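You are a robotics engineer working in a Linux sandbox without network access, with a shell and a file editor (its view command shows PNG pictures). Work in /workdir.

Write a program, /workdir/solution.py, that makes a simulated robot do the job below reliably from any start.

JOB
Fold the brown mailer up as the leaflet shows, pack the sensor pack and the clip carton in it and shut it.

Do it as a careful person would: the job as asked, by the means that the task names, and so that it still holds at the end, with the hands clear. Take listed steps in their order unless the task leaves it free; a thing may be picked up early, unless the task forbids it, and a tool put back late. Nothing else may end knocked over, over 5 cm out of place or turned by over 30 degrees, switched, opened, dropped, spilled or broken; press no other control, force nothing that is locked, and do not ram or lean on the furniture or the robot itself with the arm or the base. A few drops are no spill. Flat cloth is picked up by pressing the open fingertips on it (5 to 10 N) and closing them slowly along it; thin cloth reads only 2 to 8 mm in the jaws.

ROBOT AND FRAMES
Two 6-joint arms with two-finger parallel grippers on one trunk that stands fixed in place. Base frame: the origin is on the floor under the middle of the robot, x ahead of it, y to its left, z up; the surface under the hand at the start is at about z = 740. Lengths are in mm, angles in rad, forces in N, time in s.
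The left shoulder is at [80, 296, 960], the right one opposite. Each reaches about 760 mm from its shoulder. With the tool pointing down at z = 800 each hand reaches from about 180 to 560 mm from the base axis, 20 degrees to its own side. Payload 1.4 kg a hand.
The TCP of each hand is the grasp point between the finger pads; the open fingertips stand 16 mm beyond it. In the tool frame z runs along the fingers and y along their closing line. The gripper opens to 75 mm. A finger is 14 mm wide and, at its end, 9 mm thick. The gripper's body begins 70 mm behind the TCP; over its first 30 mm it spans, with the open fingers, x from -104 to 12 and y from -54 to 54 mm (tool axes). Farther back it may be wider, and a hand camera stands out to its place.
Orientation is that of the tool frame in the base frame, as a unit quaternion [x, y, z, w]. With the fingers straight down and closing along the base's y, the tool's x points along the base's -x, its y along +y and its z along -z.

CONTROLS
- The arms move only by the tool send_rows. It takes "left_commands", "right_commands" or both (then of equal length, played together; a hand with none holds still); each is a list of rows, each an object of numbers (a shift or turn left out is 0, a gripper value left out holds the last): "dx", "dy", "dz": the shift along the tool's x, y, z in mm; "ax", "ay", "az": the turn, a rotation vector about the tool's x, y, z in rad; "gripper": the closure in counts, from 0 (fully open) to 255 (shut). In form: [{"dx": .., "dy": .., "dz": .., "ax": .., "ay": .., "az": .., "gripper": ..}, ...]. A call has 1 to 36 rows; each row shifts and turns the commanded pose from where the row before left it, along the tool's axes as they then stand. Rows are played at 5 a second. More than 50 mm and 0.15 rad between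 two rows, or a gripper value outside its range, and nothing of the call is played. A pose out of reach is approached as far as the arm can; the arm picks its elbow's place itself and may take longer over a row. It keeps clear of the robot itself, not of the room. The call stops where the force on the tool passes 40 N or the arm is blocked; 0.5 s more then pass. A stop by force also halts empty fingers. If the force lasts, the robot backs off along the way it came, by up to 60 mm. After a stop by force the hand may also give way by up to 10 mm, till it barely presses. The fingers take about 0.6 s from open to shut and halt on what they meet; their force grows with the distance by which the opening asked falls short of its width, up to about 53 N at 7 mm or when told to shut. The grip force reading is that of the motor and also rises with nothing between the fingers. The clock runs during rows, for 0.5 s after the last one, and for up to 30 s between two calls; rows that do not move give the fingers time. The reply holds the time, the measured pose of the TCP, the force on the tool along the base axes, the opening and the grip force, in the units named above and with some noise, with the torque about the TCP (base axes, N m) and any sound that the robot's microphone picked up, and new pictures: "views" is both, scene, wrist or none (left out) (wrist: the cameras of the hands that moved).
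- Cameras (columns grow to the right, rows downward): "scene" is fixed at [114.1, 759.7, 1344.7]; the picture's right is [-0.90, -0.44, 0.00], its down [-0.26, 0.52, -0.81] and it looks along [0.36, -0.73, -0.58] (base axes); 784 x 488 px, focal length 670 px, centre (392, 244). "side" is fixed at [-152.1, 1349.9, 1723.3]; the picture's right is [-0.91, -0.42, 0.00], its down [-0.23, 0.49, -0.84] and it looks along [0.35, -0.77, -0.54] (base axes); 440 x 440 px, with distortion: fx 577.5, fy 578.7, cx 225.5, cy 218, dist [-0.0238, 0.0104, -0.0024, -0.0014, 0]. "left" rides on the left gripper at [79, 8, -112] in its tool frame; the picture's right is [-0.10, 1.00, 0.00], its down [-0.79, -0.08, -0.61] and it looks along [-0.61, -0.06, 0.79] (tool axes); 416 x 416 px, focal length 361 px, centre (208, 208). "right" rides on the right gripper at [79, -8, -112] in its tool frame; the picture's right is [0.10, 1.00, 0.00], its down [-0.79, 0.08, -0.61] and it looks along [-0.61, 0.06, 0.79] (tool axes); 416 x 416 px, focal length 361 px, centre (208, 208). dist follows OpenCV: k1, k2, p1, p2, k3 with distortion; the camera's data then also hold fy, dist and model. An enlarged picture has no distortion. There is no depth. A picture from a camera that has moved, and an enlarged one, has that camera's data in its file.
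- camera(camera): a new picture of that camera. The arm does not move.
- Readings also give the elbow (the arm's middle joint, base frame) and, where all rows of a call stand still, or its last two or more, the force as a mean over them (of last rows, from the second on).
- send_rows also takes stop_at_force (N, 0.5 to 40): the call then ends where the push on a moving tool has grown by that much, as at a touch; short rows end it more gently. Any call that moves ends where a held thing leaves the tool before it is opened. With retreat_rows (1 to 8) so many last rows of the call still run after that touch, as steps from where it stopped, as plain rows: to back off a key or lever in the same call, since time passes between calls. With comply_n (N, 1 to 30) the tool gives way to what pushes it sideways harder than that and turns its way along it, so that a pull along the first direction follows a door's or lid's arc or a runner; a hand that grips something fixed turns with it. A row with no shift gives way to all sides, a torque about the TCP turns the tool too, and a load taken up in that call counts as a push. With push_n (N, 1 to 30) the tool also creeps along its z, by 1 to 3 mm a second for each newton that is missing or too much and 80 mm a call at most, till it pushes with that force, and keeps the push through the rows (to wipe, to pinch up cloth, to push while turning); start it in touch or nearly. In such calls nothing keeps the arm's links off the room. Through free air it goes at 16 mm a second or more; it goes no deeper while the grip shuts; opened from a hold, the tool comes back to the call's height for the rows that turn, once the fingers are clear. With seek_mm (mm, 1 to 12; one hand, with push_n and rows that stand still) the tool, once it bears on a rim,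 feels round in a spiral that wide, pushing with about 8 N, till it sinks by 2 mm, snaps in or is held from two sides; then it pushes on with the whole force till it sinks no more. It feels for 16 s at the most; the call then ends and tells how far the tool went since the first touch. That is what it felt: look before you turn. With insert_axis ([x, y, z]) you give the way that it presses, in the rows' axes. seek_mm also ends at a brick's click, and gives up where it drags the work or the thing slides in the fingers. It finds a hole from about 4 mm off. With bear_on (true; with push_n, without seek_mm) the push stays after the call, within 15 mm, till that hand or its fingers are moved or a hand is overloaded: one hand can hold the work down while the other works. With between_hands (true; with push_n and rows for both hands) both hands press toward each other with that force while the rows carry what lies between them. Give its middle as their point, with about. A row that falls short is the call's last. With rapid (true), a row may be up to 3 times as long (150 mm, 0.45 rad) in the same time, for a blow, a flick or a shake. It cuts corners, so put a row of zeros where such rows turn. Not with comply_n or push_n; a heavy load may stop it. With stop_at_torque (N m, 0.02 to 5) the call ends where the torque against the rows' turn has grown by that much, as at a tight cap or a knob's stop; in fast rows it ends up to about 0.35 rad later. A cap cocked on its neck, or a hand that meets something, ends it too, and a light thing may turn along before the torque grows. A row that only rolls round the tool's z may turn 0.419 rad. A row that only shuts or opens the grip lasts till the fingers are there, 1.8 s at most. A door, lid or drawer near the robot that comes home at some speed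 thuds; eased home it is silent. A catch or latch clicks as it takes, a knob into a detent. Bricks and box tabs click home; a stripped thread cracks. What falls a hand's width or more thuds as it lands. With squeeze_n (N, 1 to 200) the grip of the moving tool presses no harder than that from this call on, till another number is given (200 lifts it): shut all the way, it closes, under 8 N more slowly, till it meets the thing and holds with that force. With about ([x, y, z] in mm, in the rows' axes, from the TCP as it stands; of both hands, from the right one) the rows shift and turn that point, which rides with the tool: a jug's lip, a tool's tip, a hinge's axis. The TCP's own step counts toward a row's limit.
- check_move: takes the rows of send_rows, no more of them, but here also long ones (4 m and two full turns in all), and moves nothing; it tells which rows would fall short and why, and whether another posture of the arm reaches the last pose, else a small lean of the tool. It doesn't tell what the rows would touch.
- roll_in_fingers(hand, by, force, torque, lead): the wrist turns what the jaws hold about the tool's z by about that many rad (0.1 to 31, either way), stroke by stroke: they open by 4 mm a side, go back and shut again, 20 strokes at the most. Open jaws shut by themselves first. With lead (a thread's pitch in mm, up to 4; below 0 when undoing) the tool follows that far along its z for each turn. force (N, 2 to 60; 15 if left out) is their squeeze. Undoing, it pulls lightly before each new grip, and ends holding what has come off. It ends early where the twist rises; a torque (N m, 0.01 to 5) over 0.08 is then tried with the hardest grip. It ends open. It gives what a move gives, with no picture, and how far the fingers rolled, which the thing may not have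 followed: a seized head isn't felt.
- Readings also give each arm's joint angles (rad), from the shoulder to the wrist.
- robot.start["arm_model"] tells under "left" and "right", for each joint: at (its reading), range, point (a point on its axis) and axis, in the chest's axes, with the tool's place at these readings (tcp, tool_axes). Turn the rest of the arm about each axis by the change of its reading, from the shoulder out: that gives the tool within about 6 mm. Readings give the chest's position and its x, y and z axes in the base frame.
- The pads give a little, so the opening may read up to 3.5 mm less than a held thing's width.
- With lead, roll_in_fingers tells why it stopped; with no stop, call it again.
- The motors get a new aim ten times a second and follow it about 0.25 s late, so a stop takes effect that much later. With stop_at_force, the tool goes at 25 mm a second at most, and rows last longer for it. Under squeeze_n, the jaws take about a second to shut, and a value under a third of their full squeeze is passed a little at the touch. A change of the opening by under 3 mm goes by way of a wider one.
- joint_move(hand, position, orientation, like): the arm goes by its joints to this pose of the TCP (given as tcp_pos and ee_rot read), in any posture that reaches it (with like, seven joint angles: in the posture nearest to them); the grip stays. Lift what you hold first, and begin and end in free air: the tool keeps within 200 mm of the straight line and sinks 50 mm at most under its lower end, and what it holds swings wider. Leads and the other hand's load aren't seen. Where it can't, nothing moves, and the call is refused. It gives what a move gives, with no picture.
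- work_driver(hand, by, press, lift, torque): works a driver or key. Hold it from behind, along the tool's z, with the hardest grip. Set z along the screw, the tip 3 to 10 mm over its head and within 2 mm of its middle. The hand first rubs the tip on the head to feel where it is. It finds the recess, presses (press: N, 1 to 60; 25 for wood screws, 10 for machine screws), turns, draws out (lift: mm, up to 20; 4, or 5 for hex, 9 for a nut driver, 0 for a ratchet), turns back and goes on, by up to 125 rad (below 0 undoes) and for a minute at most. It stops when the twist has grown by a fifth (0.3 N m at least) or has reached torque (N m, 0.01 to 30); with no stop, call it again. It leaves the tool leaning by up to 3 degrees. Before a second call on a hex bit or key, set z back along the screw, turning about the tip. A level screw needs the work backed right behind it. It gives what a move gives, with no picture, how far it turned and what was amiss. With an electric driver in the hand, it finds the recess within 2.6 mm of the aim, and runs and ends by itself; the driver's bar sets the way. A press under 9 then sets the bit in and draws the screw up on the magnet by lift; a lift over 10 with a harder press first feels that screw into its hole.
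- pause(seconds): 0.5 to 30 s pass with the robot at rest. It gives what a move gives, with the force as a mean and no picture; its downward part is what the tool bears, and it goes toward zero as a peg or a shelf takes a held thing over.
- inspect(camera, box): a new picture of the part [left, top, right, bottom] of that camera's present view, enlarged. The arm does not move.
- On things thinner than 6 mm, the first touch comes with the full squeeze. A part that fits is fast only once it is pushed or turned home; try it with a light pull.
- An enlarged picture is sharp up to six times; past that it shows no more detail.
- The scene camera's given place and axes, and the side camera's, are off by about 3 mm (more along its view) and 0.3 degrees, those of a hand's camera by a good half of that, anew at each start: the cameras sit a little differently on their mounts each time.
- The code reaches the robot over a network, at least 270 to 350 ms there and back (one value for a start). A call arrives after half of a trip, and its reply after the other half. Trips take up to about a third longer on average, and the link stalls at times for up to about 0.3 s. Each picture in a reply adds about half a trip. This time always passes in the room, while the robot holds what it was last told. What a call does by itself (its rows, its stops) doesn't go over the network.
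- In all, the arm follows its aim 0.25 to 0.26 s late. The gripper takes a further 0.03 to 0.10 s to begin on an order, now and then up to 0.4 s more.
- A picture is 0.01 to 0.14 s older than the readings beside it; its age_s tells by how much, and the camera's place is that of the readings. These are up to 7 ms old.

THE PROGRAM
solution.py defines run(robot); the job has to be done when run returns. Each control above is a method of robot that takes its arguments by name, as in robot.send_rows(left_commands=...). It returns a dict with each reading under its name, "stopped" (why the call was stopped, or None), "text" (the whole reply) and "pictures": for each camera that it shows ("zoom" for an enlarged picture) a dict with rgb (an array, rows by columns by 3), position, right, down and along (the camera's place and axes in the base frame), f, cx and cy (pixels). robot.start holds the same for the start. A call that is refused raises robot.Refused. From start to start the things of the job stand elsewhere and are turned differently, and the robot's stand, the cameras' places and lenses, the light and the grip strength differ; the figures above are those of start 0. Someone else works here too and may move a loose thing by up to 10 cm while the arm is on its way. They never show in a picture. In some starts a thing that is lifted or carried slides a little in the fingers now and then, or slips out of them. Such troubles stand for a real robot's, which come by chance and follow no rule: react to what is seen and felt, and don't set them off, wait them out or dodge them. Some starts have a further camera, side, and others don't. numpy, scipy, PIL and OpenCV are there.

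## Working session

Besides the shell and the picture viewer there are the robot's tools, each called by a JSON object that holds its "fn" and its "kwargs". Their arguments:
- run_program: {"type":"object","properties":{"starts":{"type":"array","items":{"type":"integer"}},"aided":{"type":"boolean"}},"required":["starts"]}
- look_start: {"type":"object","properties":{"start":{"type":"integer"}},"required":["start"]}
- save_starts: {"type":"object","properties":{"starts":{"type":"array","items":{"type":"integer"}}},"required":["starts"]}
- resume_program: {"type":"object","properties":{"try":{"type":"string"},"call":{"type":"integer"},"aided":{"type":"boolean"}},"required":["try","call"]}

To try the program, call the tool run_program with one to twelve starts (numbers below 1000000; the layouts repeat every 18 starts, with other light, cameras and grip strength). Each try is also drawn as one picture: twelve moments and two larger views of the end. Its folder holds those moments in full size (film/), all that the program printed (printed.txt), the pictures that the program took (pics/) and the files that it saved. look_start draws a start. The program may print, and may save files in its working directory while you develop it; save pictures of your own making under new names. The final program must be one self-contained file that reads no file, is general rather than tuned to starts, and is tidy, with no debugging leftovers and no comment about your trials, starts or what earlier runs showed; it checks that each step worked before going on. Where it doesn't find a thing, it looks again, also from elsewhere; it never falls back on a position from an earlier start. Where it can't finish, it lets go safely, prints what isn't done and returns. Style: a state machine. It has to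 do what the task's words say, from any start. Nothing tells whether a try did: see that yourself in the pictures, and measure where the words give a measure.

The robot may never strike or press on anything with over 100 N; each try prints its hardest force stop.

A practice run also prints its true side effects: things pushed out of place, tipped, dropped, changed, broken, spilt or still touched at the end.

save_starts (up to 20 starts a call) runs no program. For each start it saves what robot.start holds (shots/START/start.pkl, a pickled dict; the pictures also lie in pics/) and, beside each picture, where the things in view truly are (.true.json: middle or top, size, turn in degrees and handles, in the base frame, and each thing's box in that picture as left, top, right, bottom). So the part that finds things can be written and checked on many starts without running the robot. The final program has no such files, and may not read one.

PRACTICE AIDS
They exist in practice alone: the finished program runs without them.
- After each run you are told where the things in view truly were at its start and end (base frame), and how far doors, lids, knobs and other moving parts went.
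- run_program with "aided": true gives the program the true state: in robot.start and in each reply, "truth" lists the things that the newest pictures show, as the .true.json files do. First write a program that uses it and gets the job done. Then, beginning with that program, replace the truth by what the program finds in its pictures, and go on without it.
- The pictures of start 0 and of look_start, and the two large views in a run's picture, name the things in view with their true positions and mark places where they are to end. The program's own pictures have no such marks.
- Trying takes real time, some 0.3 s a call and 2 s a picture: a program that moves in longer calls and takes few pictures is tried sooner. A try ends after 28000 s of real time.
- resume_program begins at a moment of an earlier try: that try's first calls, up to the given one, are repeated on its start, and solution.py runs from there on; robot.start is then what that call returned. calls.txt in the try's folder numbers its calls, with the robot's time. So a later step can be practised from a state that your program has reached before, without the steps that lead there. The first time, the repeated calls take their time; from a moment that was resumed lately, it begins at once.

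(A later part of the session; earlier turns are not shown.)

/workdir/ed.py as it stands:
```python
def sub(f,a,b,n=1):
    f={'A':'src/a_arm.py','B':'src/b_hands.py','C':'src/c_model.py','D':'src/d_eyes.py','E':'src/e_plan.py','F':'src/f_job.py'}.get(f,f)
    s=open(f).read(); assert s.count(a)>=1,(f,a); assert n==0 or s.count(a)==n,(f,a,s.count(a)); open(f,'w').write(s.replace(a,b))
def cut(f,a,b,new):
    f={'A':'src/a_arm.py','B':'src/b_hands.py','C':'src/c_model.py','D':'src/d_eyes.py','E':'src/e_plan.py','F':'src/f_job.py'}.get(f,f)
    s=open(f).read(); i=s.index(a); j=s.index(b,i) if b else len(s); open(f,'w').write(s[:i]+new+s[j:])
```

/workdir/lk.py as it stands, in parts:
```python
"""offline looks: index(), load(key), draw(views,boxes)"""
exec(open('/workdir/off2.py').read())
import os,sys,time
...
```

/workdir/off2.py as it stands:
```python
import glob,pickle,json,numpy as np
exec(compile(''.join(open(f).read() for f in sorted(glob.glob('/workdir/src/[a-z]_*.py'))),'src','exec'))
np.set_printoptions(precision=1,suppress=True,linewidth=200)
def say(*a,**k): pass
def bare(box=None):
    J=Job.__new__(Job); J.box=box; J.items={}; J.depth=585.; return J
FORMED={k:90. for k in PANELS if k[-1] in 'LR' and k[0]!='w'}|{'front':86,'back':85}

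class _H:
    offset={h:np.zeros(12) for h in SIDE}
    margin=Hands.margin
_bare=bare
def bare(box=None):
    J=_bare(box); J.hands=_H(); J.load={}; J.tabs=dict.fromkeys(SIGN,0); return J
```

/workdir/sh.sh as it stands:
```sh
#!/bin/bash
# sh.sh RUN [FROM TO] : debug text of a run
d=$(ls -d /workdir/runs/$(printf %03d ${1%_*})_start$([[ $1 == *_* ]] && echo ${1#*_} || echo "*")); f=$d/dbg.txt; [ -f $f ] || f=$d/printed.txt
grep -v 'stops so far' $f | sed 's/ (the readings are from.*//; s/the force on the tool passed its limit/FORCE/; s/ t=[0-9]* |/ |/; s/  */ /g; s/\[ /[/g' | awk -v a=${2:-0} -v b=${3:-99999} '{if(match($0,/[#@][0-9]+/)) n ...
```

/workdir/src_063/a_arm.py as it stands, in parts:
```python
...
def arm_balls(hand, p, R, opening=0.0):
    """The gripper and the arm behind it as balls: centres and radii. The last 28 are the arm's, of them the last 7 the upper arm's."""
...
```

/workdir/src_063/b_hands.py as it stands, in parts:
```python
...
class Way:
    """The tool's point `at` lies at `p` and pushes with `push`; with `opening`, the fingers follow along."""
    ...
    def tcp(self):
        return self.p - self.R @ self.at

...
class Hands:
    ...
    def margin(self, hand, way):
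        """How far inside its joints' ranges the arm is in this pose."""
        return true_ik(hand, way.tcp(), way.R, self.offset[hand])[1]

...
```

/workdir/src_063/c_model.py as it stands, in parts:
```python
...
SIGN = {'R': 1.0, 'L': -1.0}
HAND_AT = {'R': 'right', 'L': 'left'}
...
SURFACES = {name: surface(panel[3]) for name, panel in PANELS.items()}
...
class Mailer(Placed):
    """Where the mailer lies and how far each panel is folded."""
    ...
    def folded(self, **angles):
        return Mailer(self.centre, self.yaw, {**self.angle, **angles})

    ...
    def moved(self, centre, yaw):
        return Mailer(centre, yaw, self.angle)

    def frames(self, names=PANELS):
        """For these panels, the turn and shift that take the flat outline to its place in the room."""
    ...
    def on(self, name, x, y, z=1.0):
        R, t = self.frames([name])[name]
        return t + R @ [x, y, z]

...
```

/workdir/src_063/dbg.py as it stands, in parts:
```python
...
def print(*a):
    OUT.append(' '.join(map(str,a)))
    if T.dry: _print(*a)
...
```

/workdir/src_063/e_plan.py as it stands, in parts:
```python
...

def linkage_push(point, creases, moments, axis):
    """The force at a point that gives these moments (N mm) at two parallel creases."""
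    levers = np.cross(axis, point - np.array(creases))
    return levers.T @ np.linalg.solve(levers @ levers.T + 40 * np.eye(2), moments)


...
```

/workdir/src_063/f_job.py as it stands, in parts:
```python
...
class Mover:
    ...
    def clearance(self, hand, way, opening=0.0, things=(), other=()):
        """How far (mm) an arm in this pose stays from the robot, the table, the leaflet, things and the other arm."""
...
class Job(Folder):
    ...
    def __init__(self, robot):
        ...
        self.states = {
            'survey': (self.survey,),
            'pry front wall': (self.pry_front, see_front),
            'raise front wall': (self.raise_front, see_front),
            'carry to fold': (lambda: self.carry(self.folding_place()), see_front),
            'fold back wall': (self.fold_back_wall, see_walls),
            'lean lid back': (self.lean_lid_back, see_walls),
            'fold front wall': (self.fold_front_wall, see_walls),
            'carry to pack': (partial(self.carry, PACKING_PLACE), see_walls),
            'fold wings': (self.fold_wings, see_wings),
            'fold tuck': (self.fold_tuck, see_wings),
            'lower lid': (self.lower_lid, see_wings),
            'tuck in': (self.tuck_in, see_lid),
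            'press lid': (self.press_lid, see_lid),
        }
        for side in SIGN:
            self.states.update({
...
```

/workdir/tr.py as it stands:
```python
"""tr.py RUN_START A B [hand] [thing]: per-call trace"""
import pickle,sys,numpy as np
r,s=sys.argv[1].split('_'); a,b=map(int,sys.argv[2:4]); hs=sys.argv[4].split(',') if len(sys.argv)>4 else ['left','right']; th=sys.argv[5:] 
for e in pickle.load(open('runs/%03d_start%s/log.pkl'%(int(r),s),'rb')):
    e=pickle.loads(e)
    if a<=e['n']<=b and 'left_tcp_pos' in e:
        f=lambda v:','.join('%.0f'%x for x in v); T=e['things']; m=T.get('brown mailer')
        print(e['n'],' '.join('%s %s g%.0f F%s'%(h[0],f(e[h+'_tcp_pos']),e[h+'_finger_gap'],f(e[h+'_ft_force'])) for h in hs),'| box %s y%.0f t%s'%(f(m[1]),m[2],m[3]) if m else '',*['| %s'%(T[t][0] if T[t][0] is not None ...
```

```bash
cd /workdir && python3 tr.py 63_38 570 578 left,right lid "right lid wing" "left lid wing" | cut -c1-170; python3 tr.py 63_46 571 579 left,right lid "right lid wing" "left lid wing"| cut -c1-170; grep -h -A2 "FOLD WINGS" runs/06[12]*/dbg.txt runs/063_start{36,37,39,40,41,42,47}/dbg.txt | grep "WINGS\|wings" | sed 's/  */ /g; s/ t=[0-9]*//' | cut -c1-140 | head -40
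```

```text
570 l 301,347,946 g0 F0,0,0 r 342,-51,945 g74 F-2,-1,-0 | box 424,-2,741 y-92 t0 | -41.6 | -1.3 | 1.1
571 l 301,347,946 g0 F1,-0,1 r 528,-183,855 g74 F1,-0,0 | box 424,-2,741 y-92 t0 | -41.6 | -1.3 | 1.1
572 l 301,347,946 g0 F1,-1,0 r 527,-152,848 g74 F-0,-1,1 | box 424,-2,741 y-91 t0 | -44.8 | -1.6 | 1.1
573 l 534,169,857 g0 F-2,0,0 r 527,-152,848 g74 F-0,0,1 | box 424,-2,741 y-91 t0 | -45.0 | -1.6 | 1.1
574 l 532,133,852 g0 F1,1,1 r 527,-152,848 g74 F-1,0,1 | box 424,-2,741 y-91 t0 | -45.0 | -1.6 | 1.1
575 l 385,74,846 g0 F-1,0,1 r 383,-86,840 g74 F2,-0,-0 | box 357,-77,741 y-71 t0 | -34.9 | -0.5 | 1.8
576 l 381,74,840 g0 F1,-0,0 r 379,-85,835 g74 F1,-0,1 | box 357,-77,741 y-71 t0 | -36.3 | -0.5 | 1.4
577 l 426,83,885 g0 F-2,0,-0 r 423,-97,879 g74 F-2,1,-0 | box 362,-78,741 y-74 t0 | -38.3 | -0.5 | 0.6
578 l 433,134,901 g0 F0,0,-1 r 427,-148,896 g74 F-3,0,-0 | box 362,-78,741 y-74 t0 | -38.3 | -0.5 | 0.6
571 l 299,340,947 g0 F1,1,-0 r 343,-57,946 g75 F-1,-1,-1 | box 423,-7,741 y-89 t0 | -40.4 | -1.3 | 1.0
572 l 299,340,947 g0 F1,-0,0 r 531,-184,860 g75 F-0,-0,0 | box 423,-7,741 y-89 t0 | -40.4 | -1.3 | 1.0
573 l 299,340,947 g0 F0,0,-0 r 531,-152,852 g75 F0,-1,0 | box 423,-6,741 y-89 t0 | -42.5 | -1.6 | 1.0
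574 l 527,168,852 g0 F-1,1,0 r 531,-151,852 g75 F-0,0,1 | box 423,-6,741 y-89 t0 | -42.6 | -1.6 | 1.0
575 l 528,134,846 g0 F-0,1,0 r 531,-151,852 g75 F0,-0,1 | box 423,-6,741 y-89 t0 | -42.6 | -1.6 | 1.0
576 l 407,70,860 g0 F-2,4,8 r 385,-92,840 g75 F0,-1,-0 | box 362,-70,741 y-63 t0 | -28.0 | -1.4 | -1.4
577 l 409,70,857 g0 F2,3,3 r 382,-92,835 g75 F1,-0,2 | box 360,-74,741 y-62 t0 | -31.5 | -1.4 | -3.2
578 l 426,82,877 g0 F-0,0,0 r 426,-101,881 g75 F-1,0,-0 | box 360,-74,741 y-62 t0 | -29.9 | -1.4 | 0.8
579 l 431,133,894 g0 F0,-0,-1 r 433,-151,899 g75 F1,-0,-1 | box 360,-74,741 y-62 t0 | -29.9 | -1.4 | 0.8
@679 FOLD WINGS | 419,-23,-94 f=84 b=84 lid=-43
 #685 wings [-68.8 3.4 98.3] err[ 2. -1. -0.1] F[-0.9 -0.5 1.8] g0 | 395,-22,-94 f=84 b=84 lid=38 wR=110 wL=106
@736 FOLD WINGS | 420,-1,-89 f=90 b=83 lid=-44 tR=85 iR=94 tL=85 iL=94
 #742 wings [-68.6 3.1 101. ] err[2.2 0.2 2.2] F[-1.8 0.4 0.7] g0 | 397,-2,-90 f=90 b=83 lid=38 tR=85 iR=94 wR=110 tL=85 iL=94 wL=111
@681 FOLD WINGS | 424,-0,-89 f=87 b=83 lid=-43 tR=86 iR=94 tL=86 iL=94
 #687 wings [-67.4 5.4 99.8] err[ 1.3 -1.4 1. ] F[-1.8 -0.1 1.2] g0 | 398,1,-89 f=87 b=83 lid=37 tR=86 iR=94 wR=110 tL=86 iL=94 wL=109
@658 FOLD WINGS | 429,-24,-96 f=84 b=85 lid=-45
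 #664 wings [-67.1 5.1 99.8] err[ 2.5 -4.8 3.1] F[-2. 0.4 1.5] g0 | 397,-20,-96 f=84 b=85 lid=33 wR=107 wL=113
@711 FOLD WINGS | 436,-4,-92 f=88 b=88 lid=-39
 #717 wings [-66.6 -6.5 95. ] err[ 2.4 -3.4 1.1] F[-1.8 0.3 0.9] g0 | 413,-2,-92 f=88 b=88 lid=41 wR=110 wL=111
@643 FOLD WINGS | 429,-10,-95 f=87 b=85 lid=-44
 #649 wings [-67.9 -0.8 98.5] err[ 2.1 -0.1 1.6] F[-2. -0.1 1.4] g0 | 409,-8,-94 f=87 b=85 lid=-44 wR=106 wL=104
@703 FOLD WINGS | 419,-1,-89 f=87 b=84 lid=-44 tR=86 iR=94 tL=87
 #709 wings [-69.9 2.6 99.1] err[ 0.9 -0.9 0.6] F[-2.1 0.5 1.1] g0 | 396,-2,-89 f=87 b=84 lid=40 tR=86 iR=94 wR=110 tL=87 wL=109
@697 FOLD WINGS | 419,2,-89 f=88 b=83 lid=-44 tR=84 iR=95 tL=84 iL=95
 #703 wings [-69.6 3.7 99.3] err[ 1.1 -1.6 0.5] F[-0.5 -0.9 1.5] g0 | 396,1,-88 f=88 b=83 lid=-44 tR=84 iR=95 wR=105 tL=84 iL=95 wL=103
@627 FOLD WINGS | 426,-14,-90 f=87 b=91 lid=-41
 #633 wings [-121.2 69.9 90.1] err[ 3.9 -8.3 1.1] F[0.2 0.7 0.1] g0 | 367,-89,-68 f=87 b=91 lid=-36 wL=7
@698 FOLD WINGS | 414,-5,-91 f=88 b=91 lid=-39 wL=6
 #704 wings [-69.4 -13.5 89.9] err[ 1.6 -0.7 1. ] F[-1.1 1.2 0.9] g0 | 394,-5,-90 f=88 b=91 lid=40 wR=106 wL=107
@676 FOLD WINGS | 423,-4,-91 f=88 b=91 lid=-42
 #682 wings [-122.8 66. 90.4] err[ 3.5 -6.3 1.5] F[0.5 1. 1.5] g0 | 361,-76,-72 f=88 b=91 lid=-36
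@734 FOLD WINGS | 414,-5,-90 f=88 b=91 lid=-40
 #740 wings [-68. -11. 89.9] err[ 2.8 -0.4 1.2] F[-2.7 0.7 0.8] g0 | 391,-6,-91 f=88 b=91 lid=38 wR=108 wL=109
@605 FOLD WINGS | 424,-5,-89 f=88 b=91 lid=-41
 #611 wings [-124.5 60.3 89.9] err[ 4. -7. 1.4] F[-0.6 -0.3 0.3] g0 | 365,-79,-72 f=88 b=91 lid=-37
@663 FOLD WINGS | 414,-4,-91 f=89 b=91 lid=-40
 #669 wings [-91.9 8.4 103.8] err[ 1.9 13.6 15.1] F[-2.9 0.8 3.2] g0 | 364,-26,-104 f=89 b=91 lid=24 wR=10 tL=98 iL=83 wL=63
@721 FOLD WINGS | 417,3,-89 f=89 b=91 lid=4 wR=10 tL=97 iL=83 wL=36
 #726 wings [-62.6 -19.3 92. ] err[ 6.7 -1.2 2.6] F[-1.3 0.7 0.7] g0 | 379,1,-109 f=89 b=91 lid=37 wR=16 tL=97 iL=83 wL=112
@765 FOLD WINGS | 414,3,-90 f=89 b=91 wR=16 tL=97 iL=83 wL=64
 #770 wings [-42.5 -29. 91.3] err[ 5.1 -6.3 0.8] F[-1.4 -0.6 0.2] g0 | 402,23,-95 f=89 b=91 lid=23 wR=78 tL=97 iL=83 wL=115
@848 FOLD WINGS | 380,27,-108 f=89 b=91 lid=54 tuck=60 tR=97 iR=83 wR=-4 tL=96 iL=83 wL=88
@602 FOLD WINGS | 427,-14,-90 f=88 b=91 lid=-42
 #608 wings [-122.7 63.6 89.5] err[ 4.3 -6.7 0.9] F[ 0.3 -0.2 0.6] g0 | 366,-86,-72 f=88 b=91 lid=-37
@660 FOLD WINGS | 412,-4,-91 f=89 b=91 lid=-40
 #666 wings [-66.6 -19.7 89.4] err[ 4. -1.4 0.9] F[-0.3 0.4 0.7] g0 | 399,-4,-89 f=89 b=91 lid=29 wR=102 wL=102
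@603 FOLD WINGS | 423,-16,-89 f=87 b=91 lid=-41
 #609 wings [-123. 73.6 88.5] err[ 3.5 -7.5 -0.4] F[-0.7 0.5 0.2] g0 | 359,-93,-69 f=87 b=91 lid=-36
@661 FOLD WINGS | 413,-7,-90 f=89 b=91 lid=-39
```

```bash
cd /workdir && cat > seq.py <<'E'
"""seq.py RUN: state sequence (deviations from the plain one) and troubles"""
import sys,glob,re,collections
for d in sorted(glob.glob('runs/%03d_*'%int(sys.argv[1]))):
    L=open(d+'/dbg.txt').read().split('\n'); S=[(l[1:].split()[0],re.match(r'@\d+ (.*) t=',l)[1].lower()) for l in L if l[:1]=='@']
    lim=int(sys.argv[2]) if len(sys.argv)>2 else 9999
    C=collections.Counter(s for _,s in S); out=[]; n=0
    rep=['%s x%d'%(s,c) for s,c in C.items() if c>(2 if s=='carry to pack' else 1) or s[:6]=='square']
    for l in L:
        m=re.search(r'[#@](\d+)',l); n=int(m[1]) if m else n
        if n>lim: break
        if l[:1] not in ' @' and l[:3]!='END' and l: out.append('#%d %s'%(n,re.sub(r'the arm was stopped: |; the commanded.*','',l)[:90]))
        elif re.match(r'  fit|  #\d+ (tight|sensor|clip|dragged)',l): out.append('#%d %s'%(n,re.sub(r' +',' ',re.sub(r'#\d+','',l)).strip()[:60]))
    print(d.split('start')[1],'|',', '.join(rep),'|',L[-2].split('|')[1] if '|' in L[-2] else ''); 
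    if out: print('    '+'; '.join(out[:int(sys.argv[3]) if len(sys.argv)>3 else 9]))
E
python3 seq.py 63 570
```

```text
36 | carry to pack x3, square walls r x1, fold wings x2 |  388,-10,-93 f=88 b=84 lid=98 tuck=81 wR=89 wL=89
    #544 fit q0.86 err [-0.6 -0.2] 0.1 feL+5 beL+5
37 | park clip carton x2, pry front wall x3, square walls r x1, fold wings x2 |  386,-10,-93 f=88 b=84 lid=98 tuck=81 wR=89 wL=89
    #105 park clip carton: the fingers missed the clip carton; #158 dragged [158.3 -51. -0. ] err[ 0. -0.4 -0. ] F[-1.8 -2.6 2.9; #526 fit q0.88 err [ 0.3 -0.8] 0.1 feR-5 iR+6; #557 fit q0.86 err [ 0.5 -0.7] 0.1 feR-5
38 | square walls r x1, fold wings x5 |  358,-81,-74 f=87 b=91 lid=-38
    #154 fit q0.65 err [0.2 0.1] 0.4; #185 fit q0.61 err [0.9 0.6] 0.1; #214 fit q0.64 err [0.9 0.3] 0.3; #246 fit q0.64 err [ 0.7 -0.9] 0.0; #419 fit q0.88 err [-0.3 -1.4] 0.1 iR+6; #450 fit q0.88 err [-0.2 -1.1] 0.1 feR-5; #486 fit q0.88 err [-0.5 -1.6] -0.2 iR+7 beL+7 iL-16
39 | carry to pack x4, square walls r x1, fold wings x5 |  380,27,-108 f=89 b=91 lid=54 tuck=60 tR=97 iR=83 wR=-4 tL=96 iL=83 wL=88
    #60 clip carton 0.47 None; #63 clip carton 0.32 None; #455 fit q0.78 err [ 0.1 -0. ] 0.3 feR+13; #522 fit q0.80 err [ 0. -0.3] 0.2 feL+6 beL+6
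40 | square walls r x1, fold wings x2 |  394,-8,-91 f=89 b=84 lid=98 tuck=81 wR=89 wL=89
    #218 fit q0.67 err [-0. 0.7] 0.6; #279 fit q0.69 err [-0.1 1. ] 0.6; #452 fit q0.88 err [-0.4 0.3] -0.1 feR-6 beR-5; #483 fit q0.88 err [-0.1 0.3] -0.1 feR-6 beR-5 iR-25; #519 fit q0.88 err [0.3 0.1] -0.2 feR-5 beR-5 iR-25 feL+5 beL+5 i
41 | square walls r x1, fold wings x2 |  388,-6,-92 f=89 b=91 lid=91 tuck=89 wR=89 wL=89
    #484 fit q0.86 err [ 0.6 -0.1] 0.4 feR-6; #520 fit q0.86 err [-0.5 -0.4] -0.4 feR-6 feL+6 beL+6 iL+6
42 | square walls r x1, fold wings x5 |  365,-83,-74 f=88 b=91 lid=-40
    #154 fit q0.64 err [ 0.2 -0.4] -0.4; #185 fit q0.67 err [0.2 0.4] 0.4; #246 fit q0.67 err [ 1.2 -0.2] -0.4; #450 fit q0.89 err [-0.2 -0.9] -0.1 feR-5; #486 fit q0.90 err [-0.1 -0.6] -0.1 feR-5 iL+6
44 | pry front wall x2, square walls r x1, fold wings x5 |  409,62,-91 f=88 b=91 lid=40 tR=97 iR=83 wL=-3
    #100 dragged [-156.5 -50.2 0.7] err[ 0.5 -1.8 0.7] F[ 1. -3.2 1.9; #440 fit q0.89 err [-0.5 -0.5] -0.0 feR+8 beR-7; #471 fit q0.89 err [-0.4 -0.3] -0.1 feR-7 beR+6; #507 fit q0.89 err [-1.1 0.2] 0.5 beR+7 feL+6 beL+7 iL+6
46 | carry to pack x3, square walls r x1, fold wings x5 |  405,-9,-89 f=90 b=91 lid=37 wL=-3
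    #420 fit q0.88 err [ 1. -0.2] -0.2 iR+6; #487 fit q0.90 err [ 1.1 -0.3] -0.5 iR+7 feL+15 beL+6 iL+6
47 | square walls r x1, fold wings x5 |  381,55,-85 f=88 b=91 lid=38 tR=97 iR=84 tL=95 iL=85
    #60 clip carton 0.58 err [2.2 1.7 0.5] 0; #154 fit q0.66 err [ 0.2 -0.9] 0.2; #185 fit q0.65 err [-0.1 -0.9] 0.5; #214 fit q0.68 err [-0.2 -0.2] -0.4; #246 fit q0.68 err [ 0.2 -0.4] 0.0; #419 fit q0.92 err [-0.5 0. ] 0.5 feR-5 iR+6; #450 fit q0.92 err [-0.3 -0. ] 0.6 feR-5; #486 fit q0.92 err [-0.4 0.3] -0.3 feR-5 feL+5 beL+5
```

```bash
cd /workdir && W=150 ./sh.sh 63_39 765 | head -16; echo; W=150 ./sh.sh 63_41 690 | head -14;  grep -h ">>" runs/063_start41/dbg.txt | grep -v click | cut -c1-150 | head -5; W=150 ./sh.sh 63_37 97 108
```

```text
@765 FOLD WINGS | 414,3,-90 f=89 b=91 wR=16 tL=97 iL=83 wL=64
 #770 wings [-42.5 -29. 91.3] err[5.1 -6.3 0.8] F[-1.4 -0.6 0.2] g0 | 402,23,-95 f=89 b=91 lid=23 wR=78 tL=97 iL=83 wL=115
@787 FOLD TUCK | 401,23,-96 f=89 b=91 lid=-5 wR=41 tL=97 iL=83 wL=54
 #787 holder 8 
 #795 over 45 [19.2 83.3 155.7] err[-1.8 0. 2.5] F[0.9 -1. 2.5] g1 | 401,23,-96 f=89 b=91 lid=-25 tuck=111 wR=41 tL=97 iL=83 wL=54
@816 LOWER LID | 401,23,-96 f=89 b=91 lid=5 tuck=60 wR=41 tL=96 iL=83 wL=54
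 #821 lowered [-40.4 -1.8 89.1] err[8.6 16.4 21.3] F[-0.9 1.1 2.9] g42 | 383,43,-107 f=89 b=91 lid=32 tuck=60 tR=98 iR=82 wR=30 tL=96 iL=83 wL=143
 #831 pressed [-26.9 -3.1 62.3] err[-2.1 6.5 -1.6] F[-1.9 1. 1.7] g0 | 380,27,-108 f=89 b=91 lid=85 tuck=60 tR=97 iR=83 wR=3 tL=96 iL=83 wL=89
@848 FOLD WINGS | 380,27,-108 f=89 b=91 lid=54 tuck=60 tR=97 iR=83 wR=-4 tL=96 iL=83 wL=88
END #848 t=2366 cpu=83 real=8248..276 | 380,27,-108 f=89 b=91 lid=54 tuck=60 tR=97 iR=83 wR=-4 tL=96 iL=83 wL=88

 #692 over 45 [17.3 92.8 152.4] err[-2.6 10.1 -0.8] F[1.7 0.2 6.2] g2 | 393,-7,-92 f=89 b=91 lid=-31 tuck=115 wR=57 wL=57
@713 LOWER LID | 393,-7,-92 f=89 b=91 lid=3 tuck=63 wR=57 wL=57
 #718 lowered [-61.4 -26.2 72.8] err[6.7 1.3 5.4] F[-0.5 0.2 1.2] g42 | 391,-6,-92 f=89 b=91 lid=56 tuck=63 wR=113 wL=119
 #728 pressed [-25.4 -15.9 62.8] err[0.9 7.8 -0.8] F[-1. 2.1 4.4] g0 | 390,-6,-93 f=89 b=91 lid=86 tuck=54 wR=89 wL=89
 fit q0.92 err [0.2 0. ] 0.4 wL+5
@745 TUCK IN | 390,-6,-93 f=89 b=91 lid=60 tuck=55 wR=88 wL=88
 #750 over [-0.3 -38.5 84.8] err[-1.6 5.9 3.5] F[1. -2.4 1.2] g0 | 387,-5,-93 f=89 b=91 lid=56 tuck=115 wR=88 wL=88
 #751 in [-1.2 -50.6 55.4] err[-0.8 -3. 4.2] F[0.4 -4. 5.4] g0 | 388,-6,-92 f=89 b=91 lid=74 tuck=102 wR=89 wL=89
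 fit q0.93 err [-0.5 -0.6] -0.3 wL+5
@768 PRESS LID | 388,-6,-92 f=89 b=91 lid=74 tuck=102 wR=89 wL=89
 #770 shut [3.8 -42.1 55.6] err[4.5 -5. -4.3] F[-0.4 0.1 3.8] g0 | 388,-6,-92 f=89 b=91 lid=91 tuck=89 wR=89 wL=89
END #787 t=2149 cpu=76 real=8286..140 | 388,-6,-92 f=89 b=91 lid=91 tuck=89 wR=89 wL=89
  >>#322 stopped in row 10 (left hand): the force on the tool passed its limit at 40 N (the readings are from after the stop); the commanded pose is n
@97 PARK CLIP CARTON | 537,-12,106 
 #100 pick right 0 25 
 #105 held [-282.8 281. 19.5] err[-31. 7.9 12.5] F[-3.9 1.4 8.8] g0 | 537,-12,106 
park clip carton: the fingers missed the clip carton
```

```bash
cd /workdir && W=140 ./sh.sh 63_41 300 330; python3 tr.py 63_41 319 324 left | cut -c1-120;  python3 tr.py 63_37 100 106 right "clip carton" | cut -c1-140
```

```text
 #301 pinched [-1.4 -51.5 30.2] err[-1. 2. -0.8] F[2.4 -6.9 -0.2] g2 | 390,-91,6 f=87 b=79 lid=-44 beR=-18 beL=-18 z744.0 t3
@318 FOLD EARS R | 419,-5,-90 f=87 b=78 lid=-43 beR=-18 beL=-15
 >>#322 stopped in row 10 (left hand): FORCE at 40 N
 #326 ear [53.7 46.2 17.4] err[-0.9 5.6 1.3] F[0.8 -1.2 0.6] g0 | 419,-6,-89 f=70 b=74 lid=-43 beR=158 beL=-15
319 l 299,341,947 g69 F1,-0,0 | box 420,-4,741 y-90 t0
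320 l 416,33,836 g69 F-1,1,-0 | box 420,-4,741 y-90 t0
321 l 418,32,787 g69 F1,1,-0 | box 420,-4,741 y-90 t0
322 l 409,34,765 g69 F0,-0,0 | box 419,-4,741 y-90 t0
323 l 409,36,762 g68 F-2,0,11 | box 419,-4,741 y-90 t0
324 l 409,36,762 g69 F-2,2,12 | box 420,-4,741 y-90 t0
100 r 341,-286,940 g75 F0,0,-0 | box 537,-11,741 y106 t0 | 343,-330,748 y5 t0
101 r 341,-286,940 g75 F-1,-0,0 | box 537,-11,741 y106 t0 | 343,-330,748 y5 t0
102 r 313,-332,835 g75 F-1,0,0 | box 537,-11,741 y106 t0 | 343,-330,748 y5 t0
103 r 313,-332,835 g75 F-0,-1,-0 | box 537,-11,741 y106 t0 | 343,-330,748 y5 t0
104 r 341,-329,772 g74 F-3,2,10 | box 537,-11,741 y106 t0 | 370,-381,748 y16 t0
105 r 344,-356,774 g0 F-0,-4,9 | box 537,-11,741 y106 t0 | 369,-376,754 y16 t14
106 r 343,-348,772 g14 F-0,-3,9 | box 537,-11,741 y106 t0 | 370,-378,750 y16 t5
```

```bash
cd /workdir && W=150 ./sh.sh 63_39 640 670; python3 tr.py 63_39 663 670 left,right lid "right lid wing" "left lid wing" | cut -c1-150;  W=150 ./sh.sh 63_47 560 650; python3 tr.py 63_46 629 636 left,right lid "right lid wing" "left lid wing" | cut -c1-150
```

```text
@641 CARRY TO PACK | 365,-79,-72 f=88 b=91 lid=-39
 #641 carry left [-40, 0, 0] 11.8 
 #646 pinched [-43.8 -51.7 31.4] err[-2.5 0.8 0.4] F[1.1 0.3 0. ] g1 | 364,-80,-72 f=88 b=91 lid=-39 z743.0 t2
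@663 FOLD WINGS | 414,-4,-91 f=89 b=91 lid=-40
 #669 wings [-91.9 8.4 103.8] err[1.9 13.6 15.1] F[-2.9 0.8 3.2] g0 | 364,-26,-104 f=89 b=91 lid=24 wR=10 tL=98 iL=83 wL=63
664 l 298,343,947 g0 F1,0,-0 r 517,-175,855 g0 F-2,-0,1 | box 415,0,741 y-91 t0 | -40.0 | -1.4 | 0.4
665 l 298,343,947 g0 F0,-1,-1 r 517,-143,851 g0 F0,0,0 | box 415,0,741 y-91 t0 | -40.0 | -1.4 | 0.4
666 l 526,175,853 g0 F2,0,0 r 517,-143,851 g0 F0,-0,0 | box 415,0,741 y-91 t0 | -40.0 | -1.4 | 0.4
667 l 523,141,843 g0 F1,-0,1 r 517,-143,851 g0 F0,0,0 | box 415,0,741 y-91 t0 | -40.0 | -1.4 | 0.4
668 l 394,86,839 g0 F1,1,2 r 387,-81,856 g0 F2,-1,2 | box 365,-22,741 y-104 t0 | 24.1 | 10.2 | 61.8
669 l 394,85,836 g0 F2,3,3 r 388,-81,853 g0 F2,-1,2 | box 365,-22,741 y-104 t0 | 24.4 | 10.2 | 63.4
670 l 422,93,869 g0 F-1,0,-0 r 414,-93,884 g0 F-2,0,1 | box 352,-25,741 y-104 t0 | 5.6 | 10.2 | 35.9
@569 FOLD WINGS | 422,-11,-91 f=88 b=91 lid=-42
 #575 wings [-58.8 -9.8 98.6] err[4.6 4.4 9.7] F[-1.8 0.3 1.7] g0 | 412,-1,-84 f=88 b=91 lid=67 wR=-11 wL=-10
@592 FOLD WINGS | 411,-1,-84 f=88 b=91 lid=28
 #597 wings [-8.9 -8.4 96.5] err[6.7 4.1 7.9] F[-0.8 -0.1 1.3] g0 | 385,52,-83 f=88 b=91 lid=69 tR=97 iR=84 wR=-4 wL=-11
@627 FOLD WINGS | 383,54,-83 f=88 b=91 lid=31 tR=97 iR=84
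 #632 wings [-65.8 -31.1 97.7] err[5.1 1.7 9. ] F[-0.4 0.5 0.5] g0 | 382,53,-85 f=88 b=91 lid=73 tR=97 iR=84 wR=-7 tL=94 iL=86 wL=-11
@649 FOLD WINGS | 382,54,-85 f=88 b=91 lid=36 tR=97 iR=84 tL=94 iL=86
630 l 298,340,945 g0 F0,0,-0 r 505,-181,866 g0 F-1,-1,-0 | box 412,-2,741 y-90 t0 | -30.2 | -1.4 | 0.8
631 l 298,340,945 g0 F1,1,0 r 507,-146,859 g0 F1,-0,0 | box 412,-2,741 y-90 t0 | -30.2 | -1.4 | 0.8
632 l 507,170,860 g0 F-3,-0,-0 r 507,-146,859 g0 F1,-0,0 | box 412,-2,741 y-90 t0 | -30.2 | -1.4 | 0.8
633 l 508,137,854 g0 F0,0,1 r 507,-146,859 g0 F-0,1,-0 | box 412,-2,741 y-90 t0 | -30.2 | -1.4 | 0.8
634 l 381,76,839 g0 F2,-1,2 r 376,-87,837 g0 F2,1,1 | box 342,26,741 y-84 t0 | 26.0 | 31.2 | 5.5
635 l 381,76,839 g0 F1,0,1 r 376,-87,837 g0 F1,-0,-0 | box 342,26,741 y-84 t0 | 26.1 | 30.9 | 5.5
636 l 417,87,878 g0 F-2,1,0 r 415,-94,883 g0 F-1,1,0 | box 341,26,741 y-84 t0 | 5.4 | 23.5 | 1.5
```

```bash
cd /workdir && export OMP_NUM_THREADS=1 OPENBLAS_NUM_THREADS=1 && python3 - <<'E'
from ed import *
sub('E',"def linkage_push(",'''def wing_grasp(box, side, skew, flip):
    """The pinch on a wing, with the fingers pointing down its crease and, by skew, toward it."""
    s, (R, _) = SIGN[side], box.frames(['wing' + side])['wing' + side]
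    y, z = s * flip * R[:, 2], R @ [-s * np.sin(np.radians(skew)), -np.cos(np.radians(skew)), 0]
    return Way(box.on('wing' + side, s * 110, 183), np.c_[np.cross(y, z), y, z], at=(0, 0, 3))


def linkage_push(''')
E
cat > t1.py <<'E'
exec(open('/workdir/off2.py').read())
box0=Mailer((422,0),-90).folded(**FORMED).folded(back=91,lid=-42); J=bare(box0)
def rm(lid,wR,wL,skew,flip,x=400,side='R',op=0):
    b=box0.moved((x,0),-90).folded(lid=lid,wingR=wR,wingL=wL)
    w={s:wing_grasp(b,s,skew,flip) for s in 'RL'}; o='RL'.replace(side,'')
    things=np.vstack([t+SURFACES[n]@R.T for n,(R,t) in b.frames().items() if n!='wing'+side]); things=things[things[:,2]>745]
    h=HAND_AT[side]; ob=[arm_balls(HAND_AT[o],w[o].tcp(),w[o].R)]
    return '%4.0f/%3.0f/%3.0f/%3.0f'%(250*J.hands.margin(h,w[side]),J.clearance(h,w[side],op),J.clearance(h,w[side],op,things),J.clearance(h,w[side],op,(),ob))
print('margin/room/things/other')
for flip in (1,-1):
  for skew in (30,45,58,72):
    print(flip,skew,'grasp',*[rm(-42,w,w,skew,flip,422,op=55) for w in (15,30,45)],'| up',rm(40,0,0,skew,flip),'| fold',*[rm(l,115,o,skew,flip) for l,o in ((-10,20),(-25,20),(-25,50))],'| end',rm(0,60,60,skew,flip,op=40))
E
python3 t1.py
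```

```text
margin/room/things/other
1 30 grasp -196/ 13/ 13/ 13 -152/ 15/ 15/ 15 -123/ 20/ 20/ 20 | up  128/ 50/  9/ 50 | fold  134/ 50/-19/ 36    6/ 50/-19/ 40    6/ 50/-19/ 24 | end  279/ 50/ 12/ 50
1 45 grasp -100/  0/  0/  0  -28/  3/  3/  3   18/ 20/ 20/ 20 | up  111/ 50/ 37/ 50 | fold  189/ 50/ 12/ 35   89/ 50/ 12/ 38   89/ 50/ 12/ 21 | end  201/ 50/ 40/ 50
1 58 grasp  -20/-17/-17/-17   97/ 23/ 23/ 23  154/ 50/ 50/ 50 | up  110/ 50/ 44/ 50 | fold  179/ 50/ 29/ 45  149/ 50/ 29/ 47  149/ 50/ 29/ 18 | end  143/ 50/ 44/ 50
1 72 grasp   95/  9/  9/  9  155/ 50/ 50/ 50  226/ 50/ 50/ 50 | up   98/ 50/ 50/ 50 | fold  120/ 50/ 37/ 50  173/ 50/ 37/ 50  173/ 50/ 37/ 19 | end   95/ 50/ 50/ 50
-1 30 grasp -109/  5/  5/  5  -72/ 19/ 19/ 19 -155/ 39/ 39/ 39 | up   72/ 50/ 44/ 50 | fold   28/ 50/ 31/ 44    4/ 50/ 31/ 43    4/ 50/ 31/ 33 | end -268/ 50/ 44/ 50
-1 45 grasp   -3/  5/  5/  5  -93/ 48/ 48/ 48 -179/ 50/ 50/ 50 | up   89/ 50/ 44/ 50 | fold   38/ 50/ 35/ 50   15/ 50/ 35/ 50   15/ 50/ 35/ 29 | end -268/ 50/ 44/ 50
-1 58 grasp  -23/ 24/ 24/ 24 -128/ 50/ 50/ 50 -211/ 50/ 50/ 50 | up   98/ 50/ 47/ 50 | fold   38/ 50/ 34/ 50   18/ 50/ 34/ 50   18/ 50/ 34/ 23 | end -267/ 50/ 47/ 50
-1 72 grasp  -90/ 49/ 49/ 49 -192/ 50/ 50/ 50 -255/ 50/ 50/ 50 | up   78/ 50/ 50/ 50 | fold   19/ 50/ 19/ 50   11/ 50/ 37/ 50   11/ 50/ 37/ 21 | end -268/  7/  7/  7
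```

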